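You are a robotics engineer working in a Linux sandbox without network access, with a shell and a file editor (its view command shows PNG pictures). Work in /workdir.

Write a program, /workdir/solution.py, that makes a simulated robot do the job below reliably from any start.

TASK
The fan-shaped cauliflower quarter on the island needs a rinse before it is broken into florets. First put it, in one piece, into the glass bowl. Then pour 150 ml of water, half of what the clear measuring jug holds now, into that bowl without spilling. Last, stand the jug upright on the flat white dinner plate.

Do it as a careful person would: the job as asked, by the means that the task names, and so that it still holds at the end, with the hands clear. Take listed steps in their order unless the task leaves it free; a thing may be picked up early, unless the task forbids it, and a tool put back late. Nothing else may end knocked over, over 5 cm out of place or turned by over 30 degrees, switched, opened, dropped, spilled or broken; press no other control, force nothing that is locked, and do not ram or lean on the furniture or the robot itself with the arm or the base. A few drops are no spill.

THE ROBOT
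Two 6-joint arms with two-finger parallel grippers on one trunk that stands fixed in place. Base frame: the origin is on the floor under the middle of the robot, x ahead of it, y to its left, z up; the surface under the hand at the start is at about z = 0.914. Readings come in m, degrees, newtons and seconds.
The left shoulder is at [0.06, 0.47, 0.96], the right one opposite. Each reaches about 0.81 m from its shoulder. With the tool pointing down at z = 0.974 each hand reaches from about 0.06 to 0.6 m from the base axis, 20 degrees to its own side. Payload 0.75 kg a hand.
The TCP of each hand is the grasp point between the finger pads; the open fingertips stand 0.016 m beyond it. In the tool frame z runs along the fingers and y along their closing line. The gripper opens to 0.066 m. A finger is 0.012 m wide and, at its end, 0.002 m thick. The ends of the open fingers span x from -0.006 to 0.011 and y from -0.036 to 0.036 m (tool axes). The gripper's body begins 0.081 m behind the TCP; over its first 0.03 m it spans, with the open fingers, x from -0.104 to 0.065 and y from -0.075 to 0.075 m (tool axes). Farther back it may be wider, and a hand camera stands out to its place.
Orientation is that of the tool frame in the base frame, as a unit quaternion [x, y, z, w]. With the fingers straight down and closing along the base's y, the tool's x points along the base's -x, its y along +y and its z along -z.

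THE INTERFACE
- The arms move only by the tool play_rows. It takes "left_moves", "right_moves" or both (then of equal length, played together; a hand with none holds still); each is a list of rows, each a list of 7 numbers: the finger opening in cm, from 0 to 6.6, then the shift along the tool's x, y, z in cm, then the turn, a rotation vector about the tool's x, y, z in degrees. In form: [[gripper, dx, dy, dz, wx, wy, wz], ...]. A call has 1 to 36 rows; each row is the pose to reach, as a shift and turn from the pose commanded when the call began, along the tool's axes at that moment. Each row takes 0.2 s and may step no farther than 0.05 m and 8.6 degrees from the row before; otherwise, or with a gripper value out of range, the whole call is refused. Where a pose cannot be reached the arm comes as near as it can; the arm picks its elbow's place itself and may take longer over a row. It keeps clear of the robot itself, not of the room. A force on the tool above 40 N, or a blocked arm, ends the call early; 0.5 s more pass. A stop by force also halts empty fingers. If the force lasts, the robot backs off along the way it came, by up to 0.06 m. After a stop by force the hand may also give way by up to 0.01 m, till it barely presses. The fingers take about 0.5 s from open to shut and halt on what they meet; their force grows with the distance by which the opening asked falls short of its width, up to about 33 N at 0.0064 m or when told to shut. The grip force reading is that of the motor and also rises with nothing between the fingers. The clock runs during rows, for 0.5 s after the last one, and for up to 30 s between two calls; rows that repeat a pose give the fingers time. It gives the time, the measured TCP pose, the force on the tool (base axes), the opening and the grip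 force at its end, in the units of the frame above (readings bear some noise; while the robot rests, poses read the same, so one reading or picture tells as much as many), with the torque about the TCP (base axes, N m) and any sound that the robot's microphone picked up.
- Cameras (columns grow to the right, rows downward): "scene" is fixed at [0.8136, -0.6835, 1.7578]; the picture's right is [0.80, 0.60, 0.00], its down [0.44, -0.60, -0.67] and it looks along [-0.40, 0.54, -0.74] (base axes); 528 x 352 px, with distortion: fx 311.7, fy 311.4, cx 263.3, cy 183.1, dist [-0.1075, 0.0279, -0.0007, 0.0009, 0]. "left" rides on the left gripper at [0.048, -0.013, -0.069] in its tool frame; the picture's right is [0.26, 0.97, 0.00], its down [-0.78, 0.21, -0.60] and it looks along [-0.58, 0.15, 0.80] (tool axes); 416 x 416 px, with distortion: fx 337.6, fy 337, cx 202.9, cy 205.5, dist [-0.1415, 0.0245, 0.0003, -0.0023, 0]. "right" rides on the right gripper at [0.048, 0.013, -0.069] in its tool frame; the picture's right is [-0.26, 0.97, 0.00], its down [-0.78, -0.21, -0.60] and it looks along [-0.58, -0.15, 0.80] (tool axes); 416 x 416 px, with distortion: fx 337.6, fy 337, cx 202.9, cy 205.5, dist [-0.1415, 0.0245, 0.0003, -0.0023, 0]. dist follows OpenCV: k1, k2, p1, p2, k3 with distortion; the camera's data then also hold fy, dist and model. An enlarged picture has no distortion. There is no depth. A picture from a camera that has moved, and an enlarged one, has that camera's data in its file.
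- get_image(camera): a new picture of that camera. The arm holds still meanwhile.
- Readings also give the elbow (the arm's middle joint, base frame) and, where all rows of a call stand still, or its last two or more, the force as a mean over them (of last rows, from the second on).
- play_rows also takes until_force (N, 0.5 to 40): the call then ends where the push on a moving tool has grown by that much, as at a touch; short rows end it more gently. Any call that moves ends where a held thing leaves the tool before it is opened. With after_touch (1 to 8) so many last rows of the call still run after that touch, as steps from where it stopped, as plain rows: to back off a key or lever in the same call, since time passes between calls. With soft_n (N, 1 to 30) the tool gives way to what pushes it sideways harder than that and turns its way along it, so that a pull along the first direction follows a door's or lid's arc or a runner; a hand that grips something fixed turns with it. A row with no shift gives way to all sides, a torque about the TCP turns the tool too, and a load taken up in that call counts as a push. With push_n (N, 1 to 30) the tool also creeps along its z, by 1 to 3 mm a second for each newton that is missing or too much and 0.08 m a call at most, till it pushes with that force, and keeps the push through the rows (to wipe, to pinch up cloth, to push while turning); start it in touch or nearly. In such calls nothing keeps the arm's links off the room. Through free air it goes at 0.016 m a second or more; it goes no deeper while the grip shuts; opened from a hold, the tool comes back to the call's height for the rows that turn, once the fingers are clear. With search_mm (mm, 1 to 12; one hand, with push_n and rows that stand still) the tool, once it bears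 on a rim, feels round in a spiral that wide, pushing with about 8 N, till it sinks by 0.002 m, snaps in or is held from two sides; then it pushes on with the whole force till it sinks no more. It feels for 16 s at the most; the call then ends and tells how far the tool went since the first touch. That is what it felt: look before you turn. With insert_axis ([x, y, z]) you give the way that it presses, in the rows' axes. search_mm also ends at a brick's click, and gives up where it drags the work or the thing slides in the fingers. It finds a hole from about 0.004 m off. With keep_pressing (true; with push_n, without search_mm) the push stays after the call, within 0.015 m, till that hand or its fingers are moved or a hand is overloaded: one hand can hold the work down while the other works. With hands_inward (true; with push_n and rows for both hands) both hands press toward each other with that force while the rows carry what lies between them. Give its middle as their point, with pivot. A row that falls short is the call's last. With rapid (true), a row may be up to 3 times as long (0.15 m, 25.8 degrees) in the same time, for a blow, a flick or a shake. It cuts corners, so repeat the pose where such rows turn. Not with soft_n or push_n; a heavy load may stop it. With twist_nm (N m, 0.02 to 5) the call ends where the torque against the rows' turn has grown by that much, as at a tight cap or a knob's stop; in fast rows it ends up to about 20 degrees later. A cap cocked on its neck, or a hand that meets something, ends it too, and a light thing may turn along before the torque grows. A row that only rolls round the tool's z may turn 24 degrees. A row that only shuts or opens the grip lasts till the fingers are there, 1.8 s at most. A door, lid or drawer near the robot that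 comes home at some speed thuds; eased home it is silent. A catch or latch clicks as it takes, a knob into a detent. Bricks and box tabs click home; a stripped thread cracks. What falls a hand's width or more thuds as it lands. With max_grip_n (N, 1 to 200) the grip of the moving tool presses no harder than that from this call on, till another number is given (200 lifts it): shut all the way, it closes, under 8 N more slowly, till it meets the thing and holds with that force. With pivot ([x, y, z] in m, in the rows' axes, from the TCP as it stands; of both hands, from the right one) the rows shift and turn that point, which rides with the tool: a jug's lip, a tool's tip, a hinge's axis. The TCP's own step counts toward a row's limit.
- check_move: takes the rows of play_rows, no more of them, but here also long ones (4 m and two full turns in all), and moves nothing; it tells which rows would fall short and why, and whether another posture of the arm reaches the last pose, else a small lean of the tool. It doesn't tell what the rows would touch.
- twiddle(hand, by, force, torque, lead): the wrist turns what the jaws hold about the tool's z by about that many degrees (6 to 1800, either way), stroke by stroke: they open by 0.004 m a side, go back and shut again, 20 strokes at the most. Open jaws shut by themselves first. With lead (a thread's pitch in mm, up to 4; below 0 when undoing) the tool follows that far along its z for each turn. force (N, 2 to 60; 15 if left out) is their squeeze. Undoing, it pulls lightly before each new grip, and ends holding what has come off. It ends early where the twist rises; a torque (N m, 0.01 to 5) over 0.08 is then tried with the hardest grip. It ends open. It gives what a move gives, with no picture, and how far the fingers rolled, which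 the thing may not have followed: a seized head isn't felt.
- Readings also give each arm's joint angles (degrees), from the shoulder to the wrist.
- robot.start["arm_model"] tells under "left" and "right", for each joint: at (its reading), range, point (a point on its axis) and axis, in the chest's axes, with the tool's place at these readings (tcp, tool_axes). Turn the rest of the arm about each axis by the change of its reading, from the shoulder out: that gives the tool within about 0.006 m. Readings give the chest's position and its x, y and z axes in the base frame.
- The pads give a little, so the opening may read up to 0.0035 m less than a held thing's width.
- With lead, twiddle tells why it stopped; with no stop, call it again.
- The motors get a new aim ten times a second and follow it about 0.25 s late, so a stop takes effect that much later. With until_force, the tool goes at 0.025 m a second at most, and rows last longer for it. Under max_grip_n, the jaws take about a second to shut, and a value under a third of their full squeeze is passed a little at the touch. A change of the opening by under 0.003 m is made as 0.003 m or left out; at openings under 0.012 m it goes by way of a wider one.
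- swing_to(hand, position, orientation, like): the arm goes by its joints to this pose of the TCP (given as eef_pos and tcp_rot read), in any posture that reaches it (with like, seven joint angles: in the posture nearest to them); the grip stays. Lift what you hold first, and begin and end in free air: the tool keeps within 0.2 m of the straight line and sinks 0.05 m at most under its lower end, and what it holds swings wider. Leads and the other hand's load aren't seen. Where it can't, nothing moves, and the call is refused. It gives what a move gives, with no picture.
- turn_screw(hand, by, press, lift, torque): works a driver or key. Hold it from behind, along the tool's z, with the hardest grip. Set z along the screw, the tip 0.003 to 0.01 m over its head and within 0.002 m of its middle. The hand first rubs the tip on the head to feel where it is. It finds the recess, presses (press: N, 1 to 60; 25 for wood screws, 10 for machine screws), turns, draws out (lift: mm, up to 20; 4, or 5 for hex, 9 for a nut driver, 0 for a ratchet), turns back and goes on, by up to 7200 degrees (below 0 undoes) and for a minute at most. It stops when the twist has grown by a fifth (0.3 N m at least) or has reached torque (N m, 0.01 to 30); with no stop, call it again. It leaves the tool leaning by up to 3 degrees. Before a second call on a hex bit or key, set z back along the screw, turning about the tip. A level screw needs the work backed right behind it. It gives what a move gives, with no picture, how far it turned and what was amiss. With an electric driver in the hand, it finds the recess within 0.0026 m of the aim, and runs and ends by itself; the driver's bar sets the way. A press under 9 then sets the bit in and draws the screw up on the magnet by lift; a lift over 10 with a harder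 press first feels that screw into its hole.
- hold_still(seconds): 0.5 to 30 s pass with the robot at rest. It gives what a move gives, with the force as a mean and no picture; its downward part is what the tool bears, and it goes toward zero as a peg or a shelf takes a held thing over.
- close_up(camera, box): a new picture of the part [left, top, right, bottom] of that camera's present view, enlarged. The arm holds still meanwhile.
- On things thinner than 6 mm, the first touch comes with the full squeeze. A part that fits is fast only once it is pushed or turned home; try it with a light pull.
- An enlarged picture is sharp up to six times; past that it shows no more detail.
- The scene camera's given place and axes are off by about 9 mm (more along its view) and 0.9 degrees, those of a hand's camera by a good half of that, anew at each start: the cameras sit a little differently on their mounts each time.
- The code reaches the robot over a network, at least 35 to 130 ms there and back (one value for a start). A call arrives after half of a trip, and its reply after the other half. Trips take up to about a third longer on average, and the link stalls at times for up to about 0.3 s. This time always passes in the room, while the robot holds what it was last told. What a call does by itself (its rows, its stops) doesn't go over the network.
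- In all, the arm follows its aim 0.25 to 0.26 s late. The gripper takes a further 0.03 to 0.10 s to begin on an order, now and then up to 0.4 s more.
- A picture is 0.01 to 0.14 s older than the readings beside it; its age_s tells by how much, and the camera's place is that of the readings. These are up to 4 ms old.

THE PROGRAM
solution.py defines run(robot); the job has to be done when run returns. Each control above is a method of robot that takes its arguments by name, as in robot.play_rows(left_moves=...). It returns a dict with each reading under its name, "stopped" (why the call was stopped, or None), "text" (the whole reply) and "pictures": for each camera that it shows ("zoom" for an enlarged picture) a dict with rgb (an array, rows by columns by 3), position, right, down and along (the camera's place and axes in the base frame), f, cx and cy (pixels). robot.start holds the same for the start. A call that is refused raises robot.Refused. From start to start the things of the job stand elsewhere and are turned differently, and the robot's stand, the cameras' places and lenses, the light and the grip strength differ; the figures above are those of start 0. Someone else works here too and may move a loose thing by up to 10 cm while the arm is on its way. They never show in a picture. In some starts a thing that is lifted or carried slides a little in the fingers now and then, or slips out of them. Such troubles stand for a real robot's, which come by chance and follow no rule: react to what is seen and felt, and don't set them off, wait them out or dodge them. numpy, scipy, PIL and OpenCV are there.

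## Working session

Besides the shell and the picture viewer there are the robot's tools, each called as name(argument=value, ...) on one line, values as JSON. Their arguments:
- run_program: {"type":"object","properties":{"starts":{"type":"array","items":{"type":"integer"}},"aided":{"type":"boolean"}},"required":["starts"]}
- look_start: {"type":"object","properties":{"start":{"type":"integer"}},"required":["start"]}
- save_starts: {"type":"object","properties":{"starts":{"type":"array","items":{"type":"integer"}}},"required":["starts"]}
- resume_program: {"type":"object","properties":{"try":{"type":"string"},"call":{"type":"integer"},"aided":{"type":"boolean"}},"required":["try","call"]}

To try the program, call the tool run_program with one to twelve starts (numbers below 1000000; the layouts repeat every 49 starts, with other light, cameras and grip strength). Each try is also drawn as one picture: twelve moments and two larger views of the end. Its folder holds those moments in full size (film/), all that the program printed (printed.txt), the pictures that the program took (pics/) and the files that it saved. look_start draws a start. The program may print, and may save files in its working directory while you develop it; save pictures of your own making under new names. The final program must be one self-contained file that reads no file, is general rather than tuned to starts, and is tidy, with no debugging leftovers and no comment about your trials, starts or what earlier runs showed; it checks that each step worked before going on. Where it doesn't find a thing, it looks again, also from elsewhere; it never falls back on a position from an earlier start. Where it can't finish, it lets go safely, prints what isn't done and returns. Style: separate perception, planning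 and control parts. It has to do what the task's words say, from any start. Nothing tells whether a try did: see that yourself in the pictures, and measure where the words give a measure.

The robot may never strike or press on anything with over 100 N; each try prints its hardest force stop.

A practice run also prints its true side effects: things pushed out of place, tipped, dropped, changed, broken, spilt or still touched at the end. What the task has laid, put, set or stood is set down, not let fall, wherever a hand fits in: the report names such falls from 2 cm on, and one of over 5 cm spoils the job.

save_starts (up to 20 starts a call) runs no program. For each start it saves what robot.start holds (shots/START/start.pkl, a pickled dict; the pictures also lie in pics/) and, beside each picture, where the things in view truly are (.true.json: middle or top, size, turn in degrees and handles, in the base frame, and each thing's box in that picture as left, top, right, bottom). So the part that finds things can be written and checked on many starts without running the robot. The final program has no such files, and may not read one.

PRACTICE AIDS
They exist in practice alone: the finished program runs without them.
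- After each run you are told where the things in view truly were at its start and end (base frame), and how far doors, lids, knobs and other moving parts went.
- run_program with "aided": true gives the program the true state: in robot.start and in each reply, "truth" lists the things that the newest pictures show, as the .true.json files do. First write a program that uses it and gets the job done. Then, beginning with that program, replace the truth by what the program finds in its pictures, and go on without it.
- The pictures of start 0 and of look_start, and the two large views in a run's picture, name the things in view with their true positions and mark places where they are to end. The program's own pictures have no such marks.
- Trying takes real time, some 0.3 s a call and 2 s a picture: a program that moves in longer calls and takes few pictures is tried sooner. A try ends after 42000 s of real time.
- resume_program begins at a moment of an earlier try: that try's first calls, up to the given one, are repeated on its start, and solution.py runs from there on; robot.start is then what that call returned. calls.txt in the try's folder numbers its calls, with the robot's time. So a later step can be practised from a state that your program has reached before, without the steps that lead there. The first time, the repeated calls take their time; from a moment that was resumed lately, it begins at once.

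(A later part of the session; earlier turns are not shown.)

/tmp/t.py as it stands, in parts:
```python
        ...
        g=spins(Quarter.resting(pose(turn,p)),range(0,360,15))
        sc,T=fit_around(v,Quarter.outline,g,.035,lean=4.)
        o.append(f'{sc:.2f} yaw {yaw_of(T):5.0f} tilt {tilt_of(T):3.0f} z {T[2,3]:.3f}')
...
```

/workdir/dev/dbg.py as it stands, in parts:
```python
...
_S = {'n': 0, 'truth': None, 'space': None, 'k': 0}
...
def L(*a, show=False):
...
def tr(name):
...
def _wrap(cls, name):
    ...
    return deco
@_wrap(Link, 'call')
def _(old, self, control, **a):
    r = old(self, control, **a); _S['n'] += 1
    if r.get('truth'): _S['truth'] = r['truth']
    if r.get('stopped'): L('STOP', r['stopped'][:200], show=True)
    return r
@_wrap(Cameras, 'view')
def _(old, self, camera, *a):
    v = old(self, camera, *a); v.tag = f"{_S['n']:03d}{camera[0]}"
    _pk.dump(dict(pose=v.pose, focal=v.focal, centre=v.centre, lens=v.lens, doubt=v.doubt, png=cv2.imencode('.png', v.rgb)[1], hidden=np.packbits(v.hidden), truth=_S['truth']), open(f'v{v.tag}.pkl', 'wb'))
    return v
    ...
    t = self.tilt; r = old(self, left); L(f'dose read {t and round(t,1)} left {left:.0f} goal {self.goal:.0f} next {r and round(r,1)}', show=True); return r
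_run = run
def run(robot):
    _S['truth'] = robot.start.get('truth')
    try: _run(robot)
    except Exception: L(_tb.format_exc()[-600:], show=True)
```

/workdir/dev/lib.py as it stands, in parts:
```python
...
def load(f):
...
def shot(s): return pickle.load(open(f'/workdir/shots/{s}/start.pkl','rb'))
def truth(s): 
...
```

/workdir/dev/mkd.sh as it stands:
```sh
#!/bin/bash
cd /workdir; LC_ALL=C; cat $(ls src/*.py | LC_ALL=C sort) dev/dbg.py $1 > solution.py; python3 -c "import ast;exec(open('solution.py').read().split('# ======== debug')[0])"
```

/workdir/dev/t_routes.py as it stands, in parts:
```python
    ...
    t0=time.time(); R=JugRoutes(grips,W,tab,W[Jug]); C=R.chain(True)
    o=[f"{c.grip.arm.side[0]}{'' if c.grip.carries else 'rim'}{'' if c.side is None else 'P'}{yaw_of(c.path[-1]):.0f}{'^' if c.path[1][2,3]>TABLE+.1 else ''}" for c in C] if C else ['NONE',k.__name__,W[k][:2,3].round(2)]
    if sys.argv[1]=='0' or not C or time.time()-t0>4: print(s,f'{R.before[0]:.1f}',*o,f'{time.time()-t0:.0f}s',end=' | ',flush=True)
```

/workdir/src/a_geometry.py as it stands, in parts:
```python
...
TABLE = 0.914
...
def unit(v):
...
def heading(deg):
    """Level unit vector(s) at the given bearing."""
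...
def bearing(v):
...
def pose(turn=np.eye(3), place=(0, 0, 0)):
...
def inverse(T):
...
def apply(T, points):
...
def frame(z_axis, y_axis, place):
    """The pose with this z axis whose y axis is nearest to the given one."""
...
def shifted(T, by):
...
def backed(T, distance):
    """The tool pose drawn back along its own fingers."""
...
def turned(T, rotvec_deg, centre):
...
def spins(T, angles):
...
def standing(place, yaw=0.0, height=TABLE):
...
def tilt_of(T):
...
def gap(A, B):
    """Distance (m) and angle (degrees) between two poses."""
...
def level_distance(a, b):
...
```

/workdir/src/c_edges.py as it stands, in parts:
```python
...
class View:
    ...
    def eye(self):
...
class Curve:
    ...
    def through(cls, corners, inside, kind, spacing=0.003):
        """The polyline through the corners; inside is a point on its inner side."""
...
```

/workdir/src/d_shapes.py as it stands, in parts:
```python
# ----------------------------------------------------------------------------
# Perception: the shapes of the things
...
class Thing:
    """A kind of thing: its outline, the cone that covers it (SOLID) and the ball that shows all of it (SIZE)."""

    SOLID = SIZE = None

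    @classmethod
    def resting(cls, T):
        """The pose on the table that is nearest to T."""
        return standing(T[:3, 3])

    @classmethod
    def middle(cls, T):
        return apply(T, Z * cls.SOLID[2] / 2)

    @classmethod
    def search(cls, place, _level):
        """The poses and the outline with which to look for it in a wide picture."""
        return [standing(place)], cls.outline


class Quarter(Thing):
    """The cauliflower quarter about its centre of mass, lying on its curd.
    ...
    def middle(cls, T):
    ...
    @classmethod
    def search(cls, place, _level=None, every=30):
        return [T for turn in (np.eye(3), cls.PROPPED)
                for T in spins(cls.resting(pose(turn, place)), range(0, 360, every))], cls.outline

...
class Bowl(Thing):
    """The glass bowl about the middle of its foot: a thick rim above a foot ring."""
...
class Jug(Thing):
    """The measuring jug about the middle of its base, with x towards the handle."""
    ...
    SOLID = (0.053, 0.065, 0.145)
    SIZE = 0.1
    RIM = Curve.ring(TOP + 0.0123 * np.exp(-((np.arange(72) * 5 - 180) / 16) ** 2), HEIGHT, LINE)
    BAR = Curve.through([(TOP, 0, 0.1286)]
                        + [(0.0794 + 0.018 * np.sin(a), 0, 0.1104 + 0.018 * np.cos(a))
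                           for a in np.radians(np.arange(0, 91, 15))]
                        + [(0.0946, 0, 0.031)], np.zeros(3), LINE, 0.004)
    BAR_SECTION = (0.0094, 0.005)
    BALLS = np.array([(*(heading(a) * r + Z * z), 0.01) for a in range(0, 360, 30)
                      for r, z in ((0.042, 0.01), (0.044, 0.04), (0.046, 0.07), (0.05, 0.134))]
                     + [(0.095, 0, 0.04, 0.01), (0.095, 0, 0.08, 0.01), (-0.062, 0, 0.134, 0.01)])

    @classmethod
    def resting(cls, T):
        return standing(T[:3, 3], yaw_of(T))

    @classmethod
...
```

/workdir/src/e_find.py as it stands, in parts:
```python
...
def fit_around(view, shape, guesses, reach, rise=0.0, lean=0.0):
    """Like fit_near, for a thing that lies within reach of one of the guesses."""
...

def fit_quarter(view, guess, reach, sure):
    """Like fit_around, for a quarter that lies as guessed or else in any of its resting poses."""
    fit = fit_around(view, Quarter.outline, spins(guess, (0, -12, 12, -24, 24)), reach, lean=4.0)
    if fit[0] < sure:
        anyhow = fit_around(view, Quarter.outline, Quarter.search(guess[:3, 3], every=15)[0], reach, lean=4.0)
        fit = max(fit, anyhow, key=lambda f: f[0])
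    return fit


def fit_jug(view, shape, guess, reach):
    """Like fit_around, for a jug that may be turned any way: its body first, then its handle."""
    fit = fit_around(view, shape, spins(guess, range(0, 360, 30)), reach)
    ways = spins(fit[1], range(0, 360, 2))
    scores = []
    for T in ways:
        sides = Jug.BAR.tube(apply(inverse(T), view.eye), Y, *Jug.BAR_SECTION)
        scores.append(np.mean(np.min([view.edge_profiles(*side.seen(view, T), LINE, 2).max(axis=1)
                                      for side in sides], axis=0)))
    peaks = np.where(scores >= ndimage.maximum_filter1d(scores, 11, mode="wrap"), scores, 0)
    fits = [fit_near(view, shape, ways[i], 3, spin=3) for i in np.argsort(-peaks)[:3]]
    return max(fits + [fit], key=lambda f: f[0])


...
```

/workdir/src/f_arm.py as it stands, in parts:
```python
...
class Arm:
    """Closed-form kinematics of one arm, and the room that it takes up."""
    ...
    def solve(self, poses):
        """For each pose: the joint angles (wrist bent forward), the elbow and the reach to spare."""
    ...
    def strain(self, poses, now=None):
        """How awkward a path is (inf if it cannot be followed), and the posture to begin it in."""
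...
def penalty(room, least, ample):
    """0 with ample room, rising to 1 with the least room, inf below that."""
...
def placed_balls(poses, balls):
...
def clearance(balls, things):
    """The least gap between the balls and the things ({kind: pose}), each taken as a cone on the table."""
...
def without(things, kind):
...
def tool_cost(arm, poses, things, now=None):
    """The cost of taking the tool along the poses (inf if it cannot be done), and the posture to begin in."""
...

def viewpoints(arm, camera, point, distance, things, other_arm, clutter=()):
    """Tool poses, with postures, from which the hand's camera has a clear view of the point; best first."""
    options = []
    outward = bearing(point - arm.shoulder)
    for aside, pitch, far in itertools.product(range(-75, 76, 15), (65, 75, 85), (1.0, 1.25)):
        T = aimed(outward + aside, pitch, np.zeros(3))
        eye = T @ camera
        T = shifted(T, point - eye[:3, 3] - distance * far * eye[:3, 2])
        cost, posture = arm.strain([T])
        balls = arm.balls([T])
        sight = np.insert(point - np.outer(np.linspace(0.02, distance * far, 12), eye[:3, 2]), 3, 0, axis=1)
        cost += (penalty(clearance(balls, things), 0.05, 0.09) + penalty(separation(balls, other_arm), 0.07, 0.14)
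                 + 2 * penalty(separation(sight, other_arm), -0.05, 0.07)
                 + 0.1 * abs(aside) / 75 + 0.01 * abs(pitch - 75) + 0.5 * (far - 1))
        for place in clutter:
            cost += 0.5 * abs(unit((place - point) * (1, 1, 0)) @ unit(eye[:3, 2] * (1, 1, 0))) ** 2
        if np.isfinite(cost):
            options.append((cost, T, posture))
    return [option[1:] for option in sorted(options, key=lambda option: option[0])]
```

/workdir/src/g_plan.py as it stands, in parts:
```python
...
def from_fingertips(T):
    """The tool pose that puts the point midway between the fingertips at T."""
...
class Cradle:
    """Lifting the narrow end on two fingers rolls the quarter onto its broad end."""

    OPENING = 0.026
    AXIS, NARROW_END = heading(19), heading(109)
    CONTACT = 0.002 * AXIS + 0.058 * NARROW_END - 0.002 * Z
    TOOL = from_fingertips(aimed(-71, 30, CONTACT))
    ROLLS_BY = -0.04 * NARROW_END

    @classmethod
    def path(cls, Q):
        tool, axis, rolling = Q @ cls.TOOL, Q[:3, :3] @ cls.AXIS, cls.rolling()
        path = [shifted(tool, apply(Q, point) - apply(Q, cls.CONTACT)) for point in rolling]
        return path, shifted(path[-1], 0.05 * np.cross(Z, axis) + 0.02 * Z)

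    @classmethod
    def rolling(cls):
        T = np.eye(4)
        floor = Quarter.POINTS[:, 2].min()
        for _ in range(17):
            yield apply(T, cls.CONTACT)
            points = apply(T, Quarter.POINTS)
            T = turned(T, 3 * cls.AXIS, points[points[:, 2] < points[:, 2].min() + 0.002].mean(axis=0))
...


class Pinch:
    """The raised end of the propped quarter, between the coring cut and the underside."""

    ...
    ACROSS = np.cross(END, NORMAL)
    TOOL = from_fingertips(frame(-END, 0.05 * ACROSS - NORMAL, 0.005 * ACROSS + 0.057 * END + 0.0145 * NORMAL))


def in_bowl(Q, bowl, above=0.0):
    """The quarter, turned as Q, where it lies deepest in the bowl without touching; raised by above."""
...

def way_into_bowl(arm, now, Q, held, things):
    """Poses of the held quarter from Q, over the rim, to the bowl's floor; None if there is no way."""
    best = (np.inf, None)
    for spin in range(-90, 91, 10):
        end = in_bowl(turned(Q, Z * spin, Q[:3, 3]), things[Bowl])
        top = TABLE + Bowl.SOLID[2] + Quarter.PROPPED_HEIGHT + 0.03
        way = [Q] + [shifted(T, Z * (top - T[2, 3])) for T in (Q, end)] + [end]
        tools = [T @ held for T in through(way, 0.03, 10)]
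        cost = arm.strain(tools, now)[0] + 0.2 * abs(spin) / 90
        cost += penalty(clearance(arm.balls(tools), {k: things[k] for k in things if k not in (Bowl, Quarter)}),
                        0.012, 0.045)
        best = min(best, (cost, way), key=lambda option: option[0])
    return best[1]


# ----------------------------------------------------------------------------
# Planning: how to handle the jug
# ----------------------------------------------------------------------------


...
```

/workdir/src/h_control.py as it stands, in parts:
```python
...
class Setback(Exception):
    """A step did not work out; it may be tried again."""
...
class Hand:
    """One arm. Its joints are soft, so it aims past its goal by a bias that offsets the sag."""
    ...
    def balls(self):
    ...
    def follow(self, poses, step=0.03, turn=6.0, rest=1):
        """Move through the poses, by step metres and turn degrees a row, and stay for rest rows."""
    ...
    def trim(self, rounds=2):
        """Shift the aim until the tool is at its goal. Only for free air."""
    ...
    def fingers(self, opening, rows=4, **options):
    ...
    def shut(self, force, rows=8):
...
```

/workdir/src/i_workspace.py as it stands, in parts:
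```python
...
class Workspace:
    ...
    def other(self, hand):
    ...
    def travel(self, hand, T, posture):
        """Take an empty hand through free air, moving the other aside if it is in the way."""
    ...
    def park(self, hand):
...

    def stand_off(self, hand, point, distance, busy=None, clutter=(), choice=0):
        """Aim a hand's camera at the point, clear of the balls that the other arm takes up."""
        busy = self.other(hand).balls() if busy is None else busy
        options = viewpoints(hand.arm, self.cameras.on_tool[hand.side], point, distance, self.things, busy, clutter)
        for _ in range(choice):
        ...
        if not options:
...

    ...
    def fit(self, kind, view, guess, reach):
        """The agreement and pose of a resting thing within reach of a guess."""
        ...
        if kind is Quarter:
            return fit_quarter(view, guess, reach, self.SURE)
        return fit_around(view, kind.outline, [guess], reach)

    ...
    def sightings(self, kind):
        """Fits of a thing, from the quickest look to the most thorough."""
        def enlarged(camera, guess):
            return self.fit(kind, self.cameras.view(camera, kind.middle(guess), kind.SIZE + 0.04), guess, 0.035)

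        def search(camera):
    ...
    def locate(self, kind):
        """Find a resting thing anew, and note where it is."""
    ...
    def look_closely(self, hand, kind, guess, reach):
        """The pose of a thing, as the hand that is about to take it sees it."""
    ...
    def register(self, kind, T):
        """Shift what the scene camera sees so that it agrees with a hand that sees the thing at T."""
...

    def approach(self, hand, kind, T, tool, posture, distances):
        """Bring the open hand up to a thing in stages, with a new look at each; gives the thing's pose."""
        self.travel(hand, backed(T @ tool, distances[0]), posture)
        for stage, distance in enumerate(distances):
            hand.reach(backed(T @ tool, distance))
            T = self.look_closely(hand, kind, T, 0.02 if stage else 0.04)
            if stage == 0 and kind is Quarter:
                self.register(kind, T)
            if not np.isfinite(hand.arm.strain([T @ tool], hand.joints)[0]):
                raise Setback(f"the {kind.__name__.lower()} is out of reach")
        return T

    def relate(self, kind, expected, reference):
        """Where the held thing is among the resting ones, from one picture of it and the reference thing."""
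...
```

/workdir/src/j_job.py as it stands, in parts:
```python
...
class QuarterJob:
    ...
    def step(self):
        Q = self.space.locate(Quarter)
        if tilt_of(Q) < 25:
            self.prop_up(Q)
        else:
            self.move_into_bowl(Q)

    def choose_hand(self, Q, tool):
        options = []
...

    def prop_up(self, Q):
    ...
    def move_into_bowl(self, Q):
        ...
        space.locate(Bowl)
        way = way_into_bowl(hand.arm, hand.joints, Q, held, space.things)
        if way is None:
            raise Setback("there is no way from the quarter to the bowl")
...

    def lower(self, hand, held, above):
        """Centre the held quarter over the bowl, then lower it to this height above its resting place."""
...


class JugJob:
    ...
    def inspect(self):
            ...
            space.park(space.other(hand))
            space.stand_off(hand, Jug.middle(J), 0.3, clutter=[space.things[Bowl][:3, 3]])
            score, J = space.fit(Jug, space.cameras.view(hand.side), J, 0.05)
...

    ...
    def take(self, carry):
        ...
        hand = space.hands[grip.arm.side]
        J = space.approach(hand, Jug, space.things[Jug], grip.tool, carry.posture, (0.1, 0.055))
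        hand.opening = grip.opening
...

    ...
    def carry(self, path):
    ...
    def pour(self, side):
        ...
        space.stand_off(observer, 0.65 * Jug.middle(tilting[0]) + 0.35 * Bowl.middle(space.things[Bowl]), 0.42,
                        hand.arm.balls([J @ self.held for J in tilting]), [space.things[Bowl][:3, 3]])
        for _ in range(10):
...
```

```bash
cd /workdir; sed -i 's/lean=4\.)/lean=1.0)/' /tmp/t.py; python3 /tmp/t.py | cut -c1-100 | awk -F'|' '{print $1,substr($2,1,6),substr($3,1,26)}'; cat > /tmp/u.py <<'EOF'
exec(open('dev/lib.py').read())
st=shot(6); arm=Arm('left',st)
import pickle
Q=pickle.load(open('runs/018_start6/f044l_1.pkl','rb'))[2][1]
W={Bowl:standing((.436,.119)),Plate:standing((.46,-.32)),Jug:standing((.515,-.07),-168),Block:standing((.85,-.2))}
now=np.array([4.0, 25.0, 68.0, 34.0, 81.0, -3.0]); held=Pinch.TOOL
for spin in range(-90,91,20):
    end = in_bowl(turned(Q, Z * spin, Q[:3, 3]), W[Bowl]); top = TABLE + Bowl.SOLID[2] + Quarter.PROPPED_HEIGHT + 0.03
    way = [Q] + [shifted(T, Z * (top - T[2, 3])) for T in (Q, end)] + [end]
    tools = [T @ held for T in through(way, 0.03, 10)]
    print(spin, arm.strain(tools,now)[0], arm.solve(tools)[2].min().round(3), arm.way(tools,now)[[0,-1]].round().tolist(), round(clearance(arm.balls(tools),without(W,Bowl)),3))
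print(arm.low,arm.high, Q@held)
EOF
python3 /tmp/u.py
```

```text
018_start2/v006s.pkl   0.68   0.46 yaw  -154 tilt  54 z
018_start4/v006s.pkl   0.56   0.30 yaw    57 tilt  49 z
018_start4/v029s.pkl   0.45   0.60 yaw     9 tilt  52 z
018_start6/v006s.pkl   0.60   0.40 yaw   -75 tilt  48 z
018_start6/v029s.pkl   0.27   0.65 yaw     4 tilt  53 z
007_start0   0.65   0.62 yaw   170 tilt  55 z
007_start16   0.63   0.31 yaw   180 tilt  53 z
007_start21   0.59   0.32 yaw   -20 tilt  53 z
007_start24   0.56   0.28 yaw   -43 tilt  50 z
007_start28   0.65   0.42 yaw   160 tilt  54 z
007_start29   0.61   0.32 yaw    34 tilt  54 z
007_start4   0.52   0.33 yaw    65 tilt  48 z
007_start48   0.70   0.38 yaw   -61 tilt  59 z
007_start6   0.56   0.39 yaw  -126 tilt  53 z
007_start8   0.62   0.27 yaw   -40 tilt  54 z
-90 inf -0.109 [[4.0, 25.0, 67.0, 34.0, 81.0, -3.0], [33.0, 57.0, 12.0, 31.0, 134.0, -43.0]] 0.06
-70 inf -0.079 [[4.0, 25.0, 67.0, 34.0, 81.0, -3.0], [30.0, 56.0, 12.0, 36.0, 127.0, -25.0]] 0.085
-50 inf -0.042 [[4.0, 25.0, 67.0, 34.0, 81.0, -3.0], [27.0, 40.0, 39.0, 35.0, 107.0, -17.0]] 0.117
-30 inf -0.001 [[4.0, 25.0, 67.0, 34.0, 81.0, -3.0], [27.0, 26.0, 64.0, 34.0, 87.0, -7.0]] 0.135
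-10 inf 0.001 [[4.0, 25.0, 67.0, 34.0, 81.0, -3.0], [29.0, 15.0, 80.0, 32.0, 71.0, 9.0]] 0.137
10 inf 0.001 [[4.0, 25.0, 67.0, 34.0, 81.0, -3.0], [33.0, 7.0, 92.0, 26.0, 56.0, 30.0]] 0.143
30 inf 0.001 [[4.0, 25.0, 67.0, 34.0, 81.0, -3.0], [38.0, -0.0, 101.0, 11.0, 46.0, 60.0]] 0.158
50 inf 0.001 [[4.0, 25.0, 67.0, 34.0, 81.0, -3.0], [48.0, 0.0, 101.0, -12.0, 46.0, 101.0]] 0.151
70 inf 0.001 [[4.0, 25.0, 67.0, 34.0, 81.0, -3.0], [55.0, 5.0, 94.0, -27.0, 57.0, 133.0]] 0.143
90 inf 0.001 [[4.0, 25.0, 67.0, 34.0, 81.0, -3.0], [60.0, 14.0, 83.0, -33.0, 72.0, 154.0]] 0.137
[-175. -104.    2. -175. -105. -175.] [175.  70. 178. 175. 126. 175.] [[-0.994  0.074  0.077  0.557]
 [ 0.018  0.828 -0.56   0.329]
 [-0.105 -0.555 -0.825  1.027]
 [ 0.     0.     0.     1.   ]]
```

```bash
cd /workdir; cat > dev/ed.py <<'EOF'
def sub(p, old, new, n=1):
    p='/workdir/src/'+p if '/' not in p else p
    s=open(p).read(); assert old in s, (p, old[:60]); open(p,'w').write(s.replace(old,new,n))
def block(p, start, end, new):
    p='/workdir/src/'+p if '/' not in p else p
    s=open(p).read(); a=s.index(start); b=len(s) if end is None else s.index(end,a+len(start)); open(p,'w').write(s[:a]+new+s[b:])
EOF
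python3 - <<'EOF'
exec(open('dev/ed.py').read())
block('e_find.py','def fit_quarter','def fit_jug','''def fit_quarter(view, guess, reach):
    """Like fit_around, for a quarter in either resting pose; it looks alike in both, so the guessed one is favoured."""
    fits = [fit_around(view, Quarter.outline, spins(Quarter.resting(pose(turn, guess[:3, 3])), range(0, 360, 15)),
                       reach, lean=1.0) for turn in (np.eye(3), Quarter.PROPPED)]
    return max(fits, key=lambda fit: fit[0] + 0.08 * (Quarter.propped(fit[1]) == Quarter.propped(guess)))


''')
sub('d_shapes.py','''    @classmethod
    def resting(cls, T):
        return pose(T[:3, :3], (*T[:2, 3], TABLE + (cls.HEIGHT if tilt_of(T) < 25 else cls.PROPPED_HEIGHT)))
''','''    @classmethod
    def propped(cls, T):
        return tilt_of(T) > 25

    @classmethod
    def resting(cls, T):
        return pose(T[:3, :3], (*T[:2, 3], TABLE + (cls.PROPPED_HEIGHT if cls.propped(T) else cls.HEIGHT)))
''')
sub('d_shapes.py','''    def search(cls, place, _level=None, every=30):''','''    def search(cls, place, _level):''')
sub('d_shapes.py','range(0, 360, every)','range(0, 360, 30)')
sub('i_workspace.py','fit_quarter(view, guess, reach, self.SURE)','fit_quarter(view, guess, reach)')
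sub('i_workspace.py','''        def enlarged(camera, guess):
            return''','''        def enlarged(camera, guess):
            guess = pose(self.things.get(kind, np.eye(4))[:3, :3], guess[:3, 3])
            return''')
sub('f_arm.py','''def viewpoints(arm, camera, point, distance, things, other_arm, clutter=()):''','''def viewpoints(arm, camera, point, distance, things, other_arm, clutter=(), towards=None):''')
sub('f_arm.py','''    outward = bearing(point - arm.shoulder)
''','''    outward, keenness = (bearing(point - arm.shoulder), 0.1) if towards is None else (towards, 1.0)
''')
sub('f_arm.py','+ 0.1 * abs(aside) / 75','+ keenness * abs(aside) / 75')
sub('i_workspace.py','busy=None, clutter=(), choice=0):','busy=None, choice=0, **wishes):')
sub('i_workspace.py','self.things, busy, clutter)','self.things, busy, **wishes)')
block('i_workspace.py','    def approach','    def relate','''    def approach(self, hand, kind, T, tool, posture, distances):
        """Bring the open hand up to a thing in stages, with a new look at each; gives the thing's pose."""
        self.travel(hand, backed(T @ tool, max(distances[0], 0.08)), posture)
        for stage, distance in enumerate(distances):
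            hand.reach(backed(T @ tool, distance))
            T = self.look_closely(hand, kind, T, 0.04 if distance > 0.1 else 0.02)
            if stage == 0 and kind is Quarter:
                self.register(kind, T)
            if not np.isfinite(hand.arm.strain([T @ tool], hand.joints)[0]):
                raise Setback(f"the {kind.__name__.lower()} is out of reach")
        return T

''')
block('g_plan.py','def way_into_bowl','# ------','''def way_into_bowl(arm, now, Q, held, things):
    """The cost and the poses of the held quarter from Q, over the rim, to the bowl's floor."""
    best = (np.inf, None)
    top = TABLE + Bowl.SOLID[2] + Quarter.PROPPED_HEIGHT + 0.03
    others = without(without(things, Bowl), Quarter)
    for spin in range(-90, 91, 10):
        end = in_bowl(turned(Q, Z * spin, Q[:3, 3]), things[Bowl])
        for inward in (0, 0.03, 0.06):
            raised = shifted(Q, inward * unit((arm.shoulder - Q[:3, 3]) * (1, 1, 0)))
            way = [Q] + [shifted(T, Z * (top - T[2, 3])) for T in (raised, end)] + [end]
            tools = [T @ held for T in through(way, 0.03, 10)]
            rising = placed_balls(through(way[:2], 0.02, 10), np.insert(Quarter.POINTS, 3, 0, axis=1))
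            cost = (tool_cost(arm, tools, others, now)[0] + 0.2 * abs(spin) / 90 + 2 * inward
                    + min(penalty(clearance(rising, without(things, Quarter)), -0.01, 0.02), 3.0))
            best = min(best, (cost, way), key=lambda option: option[0])
    return best


''')
sub('j_job.py','if tilt_of(Q) < 25:\n            self.prop_up(Q)\n        else:\n            self.move_into_bowl(Q)','if Quarter.propped(Q):\n            self.move_into_bowl(Q)\n        else:\n            self.prop_up(Q)')
sub('j_job.py','held, space.things)\n','held, space.things)[1]\n')
sub('j_job.py','''            space.stand_off(hand, Jug.middle(J), 0.3, clutter=[space.things[Bowl][:3, 3]])''','''            space.stand_off(hand, apply(J, (0.03, 0, 0.07)), 0.28, towards=bearing((J @ carry.grip.tool)[:3, 2]))''')
sub('j_job.py','carry.posture, (0.1, 0.055))','carry.posture, (0.055,))')
sub('j_job.py','for J in tilting]), [space.things[Bowl][:3, 3]])','for J in tilting]), clutter=[space.things[Bowl][:3, 3]])')
sub('/workdir/dev/dbg.py',"truth=_S['truth']), open","truth=_S['truth'], extra={k: (h.pose, h.width, h.joints) for k, h in self.hands.items()}), open")
sub('/workdir/dev/dbg.py',"_tb.format_exc()[-600:], show=True)","_tb.format_exc()); L(_tb.format_exc().strip().split('\\n')[-1][:150], show=True)")
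sub('/workdir/dev/dbg.py',"_run = run",'''@_wrap(Link, 'call')
def _(old, self, control, **a):
    r = old(self, control, **a)
    if control == 'hold_still': L('  still', tr('jug'))
    return r
_run = run''')
EOF
sed -i "s/\['NONE',k.__name__,W\[k\]\[:2,3\].round(2)\]/['NONE']/" dev/t_routes.py; dev/mkd.sh; cat > /tmp/u.py <<'EOF'
exec(open('dev/lib.py').read())
st=shot(6); arms=[Arm(h,st) for h in('left','right')]
for s in range(49):
    t=truth(s); q=t['quarter']['centre']; j=t['jug']
    W={Bowl:standing(t['bowl']['centre']),Plate:standing(t['plate']['centre']),Block:standing((q[0]+.291,q[1]-.53)),Jug:standing(np.array(j['centre'])-.012*heading(j['yaw']),j['yaw'])}
    Q=Quarter.resting(pose(place=np.add(q,(-.009,.008,0)))); a=arms[0]
    c1=tool_cost(a,[backed(Q@Cradle.TOOL,d) for d in(.11,.05,0)],W)[0]
    P=Quarter.resting(Q@pose(Quarter.PROPPED,Cradle.ROLLS_BY))
    c2,po=tool_cost(a,[backed(P@Pinch.TOOL,d) for d in(0,.05,.11)],W)
    c3=way_into_bowl(a,po,P,Pinch.TOOL,W)[0]
    print(f'{s}:({q[0]:.2f},{q[1]:.2f}) {c1:.1f} {c2:.1f} {c3:.1f} d{level_distance(P[:3,3],W[Bowl][:3,3]):.2f}',end=' | ')
EOF
python3 /tmp/u.py
```

```text
0:(0.56,0.33) 0.0 0.0 0.2 d0.18 | 1:(0.56,0.43) 0.0 0.2 0.2 d0.22 | 2:(0.51,0.38) 0.0 0.0 0.0 d0.19 | 3:(0.46,0.28) 0.0 0.0 1.0 d0.15 | 4:(0.46,0.28) 0.0 0.0 0.0 d0.18 | 5:(0.46,0.28) 0.0 0.0 0.1 d0.17 | 6:(0.56,0.33) 0.0 0.0 3.2 d0.15 | 7:(0.46,0.28) 0.0 0.0 1.0 d0.15 | 8:(0.61,0.33) 0.0 inf 3.7 d0.15 | 9:(0.56,0.33) 0.0 0.0 0.1 d0.20 | 10:(0.56,0.38) 0.0 0.0 0.4 d0.16 | 11:(0.51,0.23) 0.0 0.0 0.9 d0.15 | 12:(0.46,0.28) 0.0 0.0 1.0 d0.15 | 13:(0.51,0.38) 0.0 0.0 0.0 d0.18 | 14:(0.61,0.33) 0.0 inf inf d0.15 | 15:(0.56,0.38) 0.0 0.0 3.1 d0.15 | 16:(0.51,0.33) 0.0 0.0 0.0 d0.21 | 17:(0.56,0.43) 0.0 0.2 3.2 d0.15 | 18:(0.61,0.38) 0.0 inf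 1.3 d0.16 | 19:(0.56,0.38) 0.0 0.0 3.1 d0.15 | 20:(0.61,0.23) 0.0 inf inf d0.21 | 21:(0.56,0.38) 0.0 0.0 0.4 d0.17 | 22:(0.56,0.38) 0.0 0.0 3.1 d0.15 | 23:(0.51,0.23) 0.0 0.0 0.9 d0.15 | 24:(0.61,0.43) 0.0 inf 1.5 d0.15 | 25:(0.61,0.38) 0.0 inf 1.5 d0.15 | 26:(0.46,0.28) 0.0 0.0 1.0 d0.15 | 27:(0.56,0.33) 0.0 0.0 0.4 d0.16 | 28:(0.56,0.28) 0.0 0.0 0.2 d0.18 | 29:(0.46,0.28) 0.0 0.0 1.0 d0.15 | 30:(0.61,0.43) 0.0 inf 4.0 d0.15 | 31:(0.51,0.33) 0.0 0.0 0.1 d0.17 | 32:(0.61,0.38) 0.0 inf 3.8 d0.15 | 33:(0.51,0.43) 0.0 0.0 3.1 d0.15 | 34:(0.51,0.38) 0.0 0.0 0.3 d0.17 | 35:(0.51,0.33) 0.0 0.0 0.1 d0.17 | 36:(0.51,0.43) 0.0 0.0 3.1 d0.15 | 37:(0.61,0.33) 0.0 inf 3.7 d0.15 | 38:(0.61,0.43) 0.0 inf 4.0 d0.15 | 39:(0.51,0.38) 0.0 0.0 3.0 d0.15 | 40:(0.46,0.28) 0.0 0.0 0.2 d0.16 | 41:(0.61,0.33) 0.0 inf 3.7 d0.15 | 42:(0.56,0.38) 0.0 0.0 3.1 d0.15 | 43:(0.61,0.38) 0.0 inf 0.8 d0.22 | 44:(0.51,0.33) 0.0 0.0 0.6 d0.15 | 45:(0.56,0.38) 0.0 0.0 0.6 d0.16 | 46:(0.56,0.38) 0.0 0.0 3.1 d0.15 | 47:(0.66,0.38) 0.0 inf inf d0.15 | 48:(0.56,0.38) 0.0 0.0 3.1 d0.15 | 
```

```bash
cd /workdir; python3 - <<'EOF'
exec(open('dev/ed.py').read())
sub('g_plan.py','''    TOOL = from_fingertips(frame(-END, 0.05 * ACROSS - NORMAL, 0.005 * ACROSS + 0.057 * END + 0.0145 * NORMAL))
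''','''    STRAIGHT = from_fingertips(frame(-END, 0.05 * ACROSS - NORMAL, 0.005 * ACROSS + 0.057 * END + 0.0145 * NORMAL))
    LOOKS = (0.11, 0.06, 0.025)

    @classmethod
    def tools(cls):
        """The grips with their prices: swivelling about the closing line lengthens the arm's reach."""
        return [(abs(angle) / 40, turned(cls.STRAIGHT, cls.STRAIGHT[:3, 1] * angle, backed(cls.STRAIGHT, -0.011)[:3, 3]))
                for angle in range(-48, 49, 8)]
''')
sub('g_plan.py','''    ROLLS_BY = -0.04 * NARROW_END
''','''    ROLLS_BY = -0.04 * NARROW_END
    LOOKS = (0.11, 0.055)

    @classmethod
    def tools(cls):
        return [(0.0, cls.TOOL)]
''')
block('g_plan.py','def way_into_bowl','# ------','''def way_into_bowl(arm, now, Q, held, things):
    """The poses of the held quarter from Q, up past the rim and over it to the bowl's floor, or None."""
    top = Z * (TABLE + Bowl.SOLID[2] + Quarter.PROPPED_HEIGHT + 0.03)
    others = without(without(things, Bowl), Quarter)

    def cost(way):
        return tool_cost(arm, [T @ held for T in through(way, 0.03, 10)], others, now)[0]

    def rising_cost(way):
        balls = placed_balls(through(way[1:], 0.02, 10)[1:], np.insert(Quarter.POINTS, 3, 0, axis=1))
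        return (cost(way) + min(penalty(clearance(balls, without(things, Quarter)), -0.01, 0.02), 3.0)
                + 3 * level_distance(way[0][:3, 3], way[-1][:3, 3]))

    rising = min(([Q, shifted(Q, Z * 0.015), pose(Q[:3, :3], Q[:3, 3] * (1, 1, 0) + top + (*aside, 0))]
                  for aside in itertools.product(np.arange(-0.075, 0.076, 0.025), repeat=2)), key=rising_cost)
    ends = [in_bowl(T, things[Bowl]) for T in spins(Q, range(-90, 91, 10))]
    way = min((rising + [pose(end[:3, :3], end[:3, 3] * (1, 1, 0) + top), end] for end in ends),
              key=lambda way: cost(way) + 0.002 * gap(Q, way[-1])[1])
    return way if np.isfinite(cost(way)) else None


''')
block('j_job.py','    def choose_hand','    def lower','''    def choose_hand(self, Q, method):
        """The hand, its pose on the quarter and its posture that suit the method best."""
        options = []
        for hand, (price, tool) in itertools.product(self.space.hands.values(), method.tools()):
            path = [backed(Q @ tool, d) for d in (*method.LOOKS, 0)]
            cost, posture = tool_cost(hand.arm, path, without(self.space.things, Quarter))
            options.append((cost + price, hand, tool, posture))
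        cost, *choice = min(options, key=lambda option: option[0])
        if not np.isfinite(cost):
            raise Setback("no hand can get at the quarter's narrow end")
        return choice

    def prop_up(self, Q):
        space = self.space
        hand, tool, posture = self.choose_hand(Q, Cradle)
        Q = space.approach(hand, Quarter, Q, tool, posture, Cradle.LOOKS)
        path, away = Cradle.path(Q)
        hand.opening = Cradle.OPENING
        hand.reach(backed(path[0], 0.012))
        hand.follow(path, step=0.006, rest=3)
        hand.follow([away], step=0.008)
        hand.fingers(Hand.WIDE, 2)
        space.things[Quarter] = Quarter.resting(Q @ pose(Quarter.PROPPED, Cradle.ROLLS_BY))
        space.park(hand)

    def pinch(self, hand, Q, tool, posture):
        Q = self.space.approach(hand, Quarter, Q, tool, posture, Pinch.LOOKS)
        hand.opening = Pinch.OPENING
        hand.follow([backed(Q @ tool, 0.003)], step=0.006, rest=0)
        hand.reach(Q @ tool)
        hand.shut(2.0)
        if not Pinch.WIDTHS[0] < hand.width < Pinch.WIDTHS[1]:
            raise Setback("the fingers did not meet the quarter's narrow end")
        hand.shut(Pinch.FORCE, 5)
        self.space.holder = hand
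        return Q

    def move_into_bowl(self, Q):
        space = self.space
        hand, tool, posture = self.choose_hand(Q, Pinch)
        ends = [Q @ tool, in_bowl(Q, space.things[Bowl], 0.12) @ tool]
        space.stand_off(space.other(hand), space.things[Bowl][:3, 3] + Z * 0.1, 0.42, hand.arm.balls(ends))
        Q = self.pinch(hand, Q, tool, posture)
        held, unloaded = inverse(Q) @ hand.goal, hand.bias
        space.locate(Bowl)
        way = way_into_bowl(hand.arm, hand.joints, Q, held, space.things)
        if way is None:
            raise Setback("there is no way from the quarter to the bowl")
        hand.follow([way[1] @ held], step=0.004, rest=0)
        hand.follow([way[2] @ held], step=0.008)
        hand.trim(1)
        hand.follow([way[3] @ held], step=0.015, turn=4)
        hand.trim()
        del space.things[Quarter]
        for above in (0.03, self.RELEASE_HEIGHT):
            self.lower(hand, held, above)
        hand.fingers(Hand.WIDE, 5)
        space.holder, hand.bias = None, unloaded
        hand.follow([backed(hand.goal, 0.08)], step=0.01)
        for free in space.hands.values():
            space.park(free)

''')
sub('/workdir/dev/dbg.py',"_run = run",'''@_wrap(QuarterJob, 'choose_hand')
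def _(old, self, Q, m):
    r = old(self, Q, m); L('choose', m.__name__, r[0].side, round(gap(r[1], getattr(m, 'STRAIGHT', r[1]))[1])); return r
_run = run''')
s=open('/tmp/u.py').read()
s=s[:s.index('    c2,po=')]+'''    o=[(tool_cost(a,[backed(P@t,d) for d in(0,.025,.06,.11)],W),pr,t) for pr,t in Pinch.tools()]
    (c2,po),pr,t=min(o,key=lambda o:o[0][0]+o[1])
    w=way_into_bowl(a,po,P,t,W)
    print(f'{s}:{q[0]:.2f} {c2:.1f} a{pr*40:.0f}', None if w is None else ((w[2]-w[0])[:2,3]*100).round().astype(int).tolist(),end=' | ')
'''
open('/tmp/u.py','w').write(s)
EOF
time python3 /tmp/u.py; dev/mkd.sh
```

```text
0:0.56 0.0 a0 [-5, 3] | 1:0.56 0.0 a8 [-3, 0] | 2:0.51 0.0 a0 [0, 0] | 3:0.46 0.0 a0 [3, 8] | 4:0.46 0.0 a0 [0, 0] | 5:0.46 0.0 a0 [0, 3] | 6:0.56 0.0 a0 [-5, 8] | 7:0.46 0.0 a0 [3, 8] | 8:0.61 0.0 a8 [-7, 8] | 9:0.56 0.0 a0 [-5, 0] | 10:0.56 0.0 a0 [-5, 3] | 11:0.51 0.0 a0 [0, 8] | 12:0.46 0.0 a0 [3, 8] | 13:0.51 0.0 a0 [0, 0] | 14:0.61 0.0 a8 None | 15:0.56 0.0 a0 [-5, 8] | 16:0.51 0.0 a0 [0, 0] | 17:0.56 0.0 a8 [-3, 5] | 18:0.61 0.0 a8 [-7, 8] | 19:0.56 0.0 a0 [-5, 8] | 20:0.61 0.0 a8 [-7, 3] | 21:0.56 0.0 a0 [-5, 3] | 22:0.56 0.0 a0 [-5, 8] | 23:0.51 0.0 a0 [0, 8] | 24:0.61 0.1 a8 [-7, 5] | 25:0.61 0.0 a8 [-7, 8] | 26:0.46 0.0 a0 [3, 8] | 27:0.56 0.0 a0 [-5, 5] | 28:0.56 0.0 a0 [-5, 3] | 29:0.46 0.0 a0 [3, 8] | 30:0.61 0.1 a8 [-7, 8] | 31:0.51 0.0 a0 [0, 0] | 32:0.61 0.0 a8 [-7, 8] | 33:0.51 0.0 a0 [-3, 5] | 34:0.51 0.0 a0 [0, 3] | 35:0.51 0.0 a0 [0, 0] | 36:0.51 0.0 a0 [-3, 5] | 37:0.61 0.0 a8 [-7, 8] | 38:0.61 0.1 a8 [-7, 8] | 39:0.51 0.0 a0 [0, 5] | 40:0.46 0.0 a0 [0, 5] | 41:0.61 0.0 a8 [-7, 8] | 42:0.56 0.0 a0 [-5, 8] | 43:0.61 0.0 a8 [-7, 0] | 44:0.51 0.0 a0 [-3, 8] | 45:0.56 0.0 a0 [-5, 5] | 46:0.56 0.0 a0 [-5, 8] | 47:0.66 0.0 a16 [-7, 8] | 48:0.56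 0.0 a0 [-5, 8] | 
real	0m4.965s
user	0m5.049s
sys	0m0.060s
```

```bash
cd /workdir; cat > /tmp/v.py <<'EOF'
exec(open('dev/lib.py').read())
st=shot(6); a=Arm('left',st)
B=np.array([truth(s)['bowl']['centre'][:2] for s in range(49)]); print(B.min(0),B.max(0),B[14],B[20],B[47], truth(14)['quarter']['centre'])
P=Quarter.resting(pose(Quarter.PROPPED,(.61,.3,0)))
for b in [B[14],(.68,.1),(.72,.1),(.6,0)]:
  print(b,[round(a.solve([in_bowl(T,standing(b),.12)@Pinch.STRAIGHT])[2][0]*1000) for T in spins(P,range(-30,91,15))])
EOF
python3 /tmp/v.py
```

```text
[0.358 0.042] [0.652 0.265] [0.652 0.155] [0.467 0.042] [0.609 0.215] [0.606, 0.331, 0.976]
[0.652 0.155] [-143, -110, -76, -48, -22, -17, -23, -37, -61]
(0.68, 0.1) [-181, -148, -115, -87, -62, -59, -67, -84, -109]
(0.72, 0.1) [-214, -182, -147, -118, -93, -89, -96, -111, -136]
(0.6, 0) [-153, -123, -93, -70, -51, -57, -73, -96, -126]
```

```bash
cd /workdir; python3 - <<'EOF'
exec(open('dev/ed.py').read())
sub('g_plan.py','''    """The poses of the held quarter from Q, up past the rim and over it to the bowl's floor, or None."""''','''    """The cost and the poses of the held quarter from Q, up past the rim and over it to the bowl's floor."""''')
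sub('g_plan.py','''    return way if np.isfinite(cost(way)) else None
''','''    return cost(way), way
''')
sub('j_job.py','''            options.append((cost + price, hand, tool, posture))
''','''            if method is Pinch and np.isfinite(cost):
                cost += way_into_bowl(hand.arm, posture, Q, tool, self.space.things)[0]
            options.append((cost + price, hand, tool, posture))
''')
sub('j_job.py','''        way = way_into_bowl(hand.arm, hand.joints, Q, held, space.things)
        if way is None:''','''        cost, way = way_into_bowl(hand.arm, hand.joints, Q, held, space.things)
        if not np.isfinite(cost):''')
s=open('/tmp/u.py').read()
s=s[:s.index('    o=[(tool_cost')]+'''    o=[]
    for pr,t in Pinch.tools():
        c,po=tool_cost(a,[backed(P@t,d) for d in(.11,.06,.025,0)],W)
        if np.isfinite(c): o.append((c+pr+way_into_bowl(a,po,P,t,W)[0],pr*40))
    print(f'{s}: {min(o)[0]:.1f} a{min(o)[1]:.0f}',end=' | ')
'''
open('/tmp/u.py','w').write(s)
EOF
time python3 /tmp/u.py; dev/mkd.sh
```

```text
0: 0.0 a0 | 1: 0.2 a8 | 2: 0.0 a0 | 3: 0.0 a0 | 4: 0.0 a0 | 5: 0.0 a0 | 6: 0.1 a0 | 7: 0.0 a0 | 8: 0.2 a8 | 9: 0.0 a0 | 10: 0.1 a0 | 11: 0.0 a0 | 12: 0.0 a0 | 13: 0.0 a0 | 14: 1.1 a40 | 15: 0.2 a0 | 16: 0.0 a0 | 17: 0.3 a8 | 18: 0.3 a8 | 19: 0.2 a0 | 20: 0.3 a8 | 21: 0.1 a0 | 22: 0.2 a0 | 23: 0.0 a0 | 24: 0.5 a16 | 25: 0.3 a8 | 26: 0.0 a0 | 27: 0.1 a0 | 28: 0.0 a0 | 29: 0.0 a0 | 30: 0.4 a8 | 31: 0.0 a0 | 32: 0.3 a8 | 33: 0.2 a0 | 34: 0.1 a0 | 35: 0.0 a0 | 36: 0.2 a0 | 37: 0.2 a8 | 38: 0.4 a8 | 39: 0.1 a0 | 40: 0.0 a0 | 41: 0.2 a8 | 42: 0.2 a0 | 43: 0.3 a8 | 44: 0.0 a0 | 45: 0.1 a0 | 46: 0.2 a0 | 47: 0.5 a16 | 48: 0.2 a0 | 
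real	0m34.979s
user	0m35.048s
sys	0m0.056s
```

run_program(starts=[4,14,47], aided=true)

```text
start 4: the program ran to its end; ended at 142 s after 104 calls; force stops 0; side effects: jug is still touched; picture: runs/019_start4/film.png
truly, at the start (base frame, m): cored cauliflower quarter middle [0.456, 0.281, 0.976], turned -90.0 degrees; glass bowl middle [0.369, 0.095, 0.961], turned 97.0 degrees; measuring jug middle [0.356, -0.133, 0.986], turned -92.0 degrees; dinner plate middle [0.36, -0.37, 0.926], turned -90.0 degrees; cauliflower floret middle [0.43, 0.331, 0.968], turned -90.0 degrees; cauliflower floret middle [0.415, 0.306, 0.947], turned -90.0 degrees; cauliflower floret middle [0.419, 0.266, 0.943], turned -90.0 degrees; cauliflower floret middle [0.437, 0.247, 0.954], turned -90.0 degrees; cauliflower floret middle [0.485, 0.263, 0.968], turned -90.0 degrees
truly, at the end (base frame, m): cored cauliflower quarter middle [0.38, 0.094, 0.973], turned -102.0 degrees; glass bowl middle [0.369, 0.095, 0.961], turned 97.0 degrees; measuring jug middle [0.489, -0.105, 1.056], turned -90.0 degrees; dinner plate middle [0.36, -0.37, 0.926], turned -90.0 degrees; cauliflower floret middle [0.36, 0.129, 1.013], turned -102.0 degrees; cauliflower floret middle [0.382, 0.139, 0.98], turned -102.0 degrees; cauliflower floret middle [0.337, 0.127, 0.986], turned -102.0 degrees; cauliflower crumb middle [0.654, -0.327, 0.994], turned -90.0 degrees; cauliflower crumb middle [0.717, -0.168, 0.995], turned -90.0 degrees; cauliflower floret middle [0.334, 0.104, 0.952], turned -102.0 degrees; cauliflower crumb middle [0.715, -0.295, 0.995], turned -90.0 degrees; cauliflower crumb middle [0.742, -0.202, 0.996], turned -90.0 degrees; cauliflower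 floret middle [0.404, 0.092, 0.946], turned -102.0 degrees; stalk sliver middle [0.731, -0.27, 0.993], turned -90.0 degrees; cauliflower floret middle [0.352, 0.086, 0.939], turned -102.0 degrees; pale leaf rib middle [0.782, -0.193, 0.998], turned -90.0 degrees
[104] step SETBACK the water's level is not to be seen
[104] <run_path>.Setback: the water's level is not to be seen

start 14: the program ran to its end; ended at 55 s after 45 calls; force stops 0; side effects: none; picture: runs/019_start14/film.png
truly, at the start (base frame, m): cored cauliflower quarter middle [0.606, 0.331, 0.976], turned -90.0 degrees; glass bowl middle [0.652, 0.155, 0.961], turned 0.0 degrees; measuring jug middle [0.474, -0.071, 0.986], turned -87.0 degrees; dinner plate middle [0.51, -0.32, 0.926], turned -90.0 degrees; cauliflower floret middle [0.58, 0.381, 0.968], turned -90.0 degrees; cauliflower floret middle [0.565, 0.356, 0.947], turned -90.0 degrees; cauliflower floret middle [0.569, 0.316, 0.943], turned -90.0 degrees; cauliflower floret middle [0.587, 0.297, 0.954], turned -90.0 degrees; cauliflower floret middle [0.635, 0.313, 0.968], turned -90.0 degrees
truly, at the end (base frame, m): cored cauliflower quarter middle [0.625, 0.273, 0.967], turned -102.0 degrees; glass bowl middle [0.652, 0.155, 0.961], turned 0.0 degrees; measuring jug middle [0.474, -0.071, 0.986], turned -87.0 degrees; dinner plate middle [0.51, -0.32, 0.926], turned -90.0 degrees; cauliflower floret middle [0.604, 0.308, 1.007], turned -102.0 degrees; cauliflower floret middle [0.581, 0.306, 0.98], turned -102.0 degrees; cauliflower floret middle [0.626, 0.318, 0.974], turned -102.0 degrees; cauliflower floret middle [0.578, 0.283, 0.946], turned -102.0 degrees; cauliflower floret middle [0.597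, 0.265, 0.933], turned -102.0 degrees; cauliflower floret middle [0.648, 0.271, 0.94], turned -102.0 degrees; cauliflower leaf middle [0.574, 0.264, 0.923], turned -102.0 degrees
[45] step SETBACK the quarter is not where it was
[45] <run_path>.Setback: the quarter is not where it was

start 47: the program ran to its end; ended at 114 s after 90 calls; force stops 0; side effects: none; picture: runs/019_start47/film.png
truly, at the start (base frame, m): cored cauliflower quarter middle [0.656, 0.381, 0.976], turned -90.0 degrees; glass bowl middle [0.609, 0.215, 0.961], turned -90.0 degrees; measuring jug middle [0.49, -0.017, 0.986], turned 162.0 degrees; dinner plate middle [0.52, -0.312, 0.926], turned -92.0 degrees; cauliflower floret middle [0.63, 0.431, 0.968], turned -90.0 degrees; cauliflower floret middle [0.615, 0.406, 0.947], turned -90.0 degrees; cauliflower floret middle [0.619, 0.366, 0.943], turned -90.0 degrees; cauliflower floret middle [0.637, 0.347, 0.954], turned -90.0 degrees; cauliflower floret middle [0.66, 0.416, 0.947], turned -90.0 degrees; cauliflower floret middle [0.675, 0.379, 0.942], turned -90.0 degrees; cauliflower floret middle [0.685, 0.363, 0.968], turned -90.0 degrees
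truly, at the end (base frame, m): cored cauliflower quarter middle [0.678, 0.291, 0.967], turned -105.0 degrees; glass bowl middle [0.609, 0.202, 0.961], turned -97.0 degrees; measuring jug middle [0.49, -0.017, 0.986], turned 162.0 degrees; dinner plate middle [0.52, -0.312, 0.926], turned -92.0 degrees; cauliflower floret middle [0.637, 0.326, 0.98], turned -105.0 degrees; cauliflower floret middle [0.66, 0.327, 1.007], turned -105.0 degrees; cauliflower floret middle [0.633, 0.303, 0.946], turned -105.0 degrees; cauliflower floret middle [0.682, 0.335, 0.974], turned -105.0 degrees; cauliflower leaf middle [0.627, 0.284, 0.923], turned -105.0 degrees
[90] step SETBACK the right camera has no clear view
[90] <run_path>.Setback: the right camera has no clear view
```

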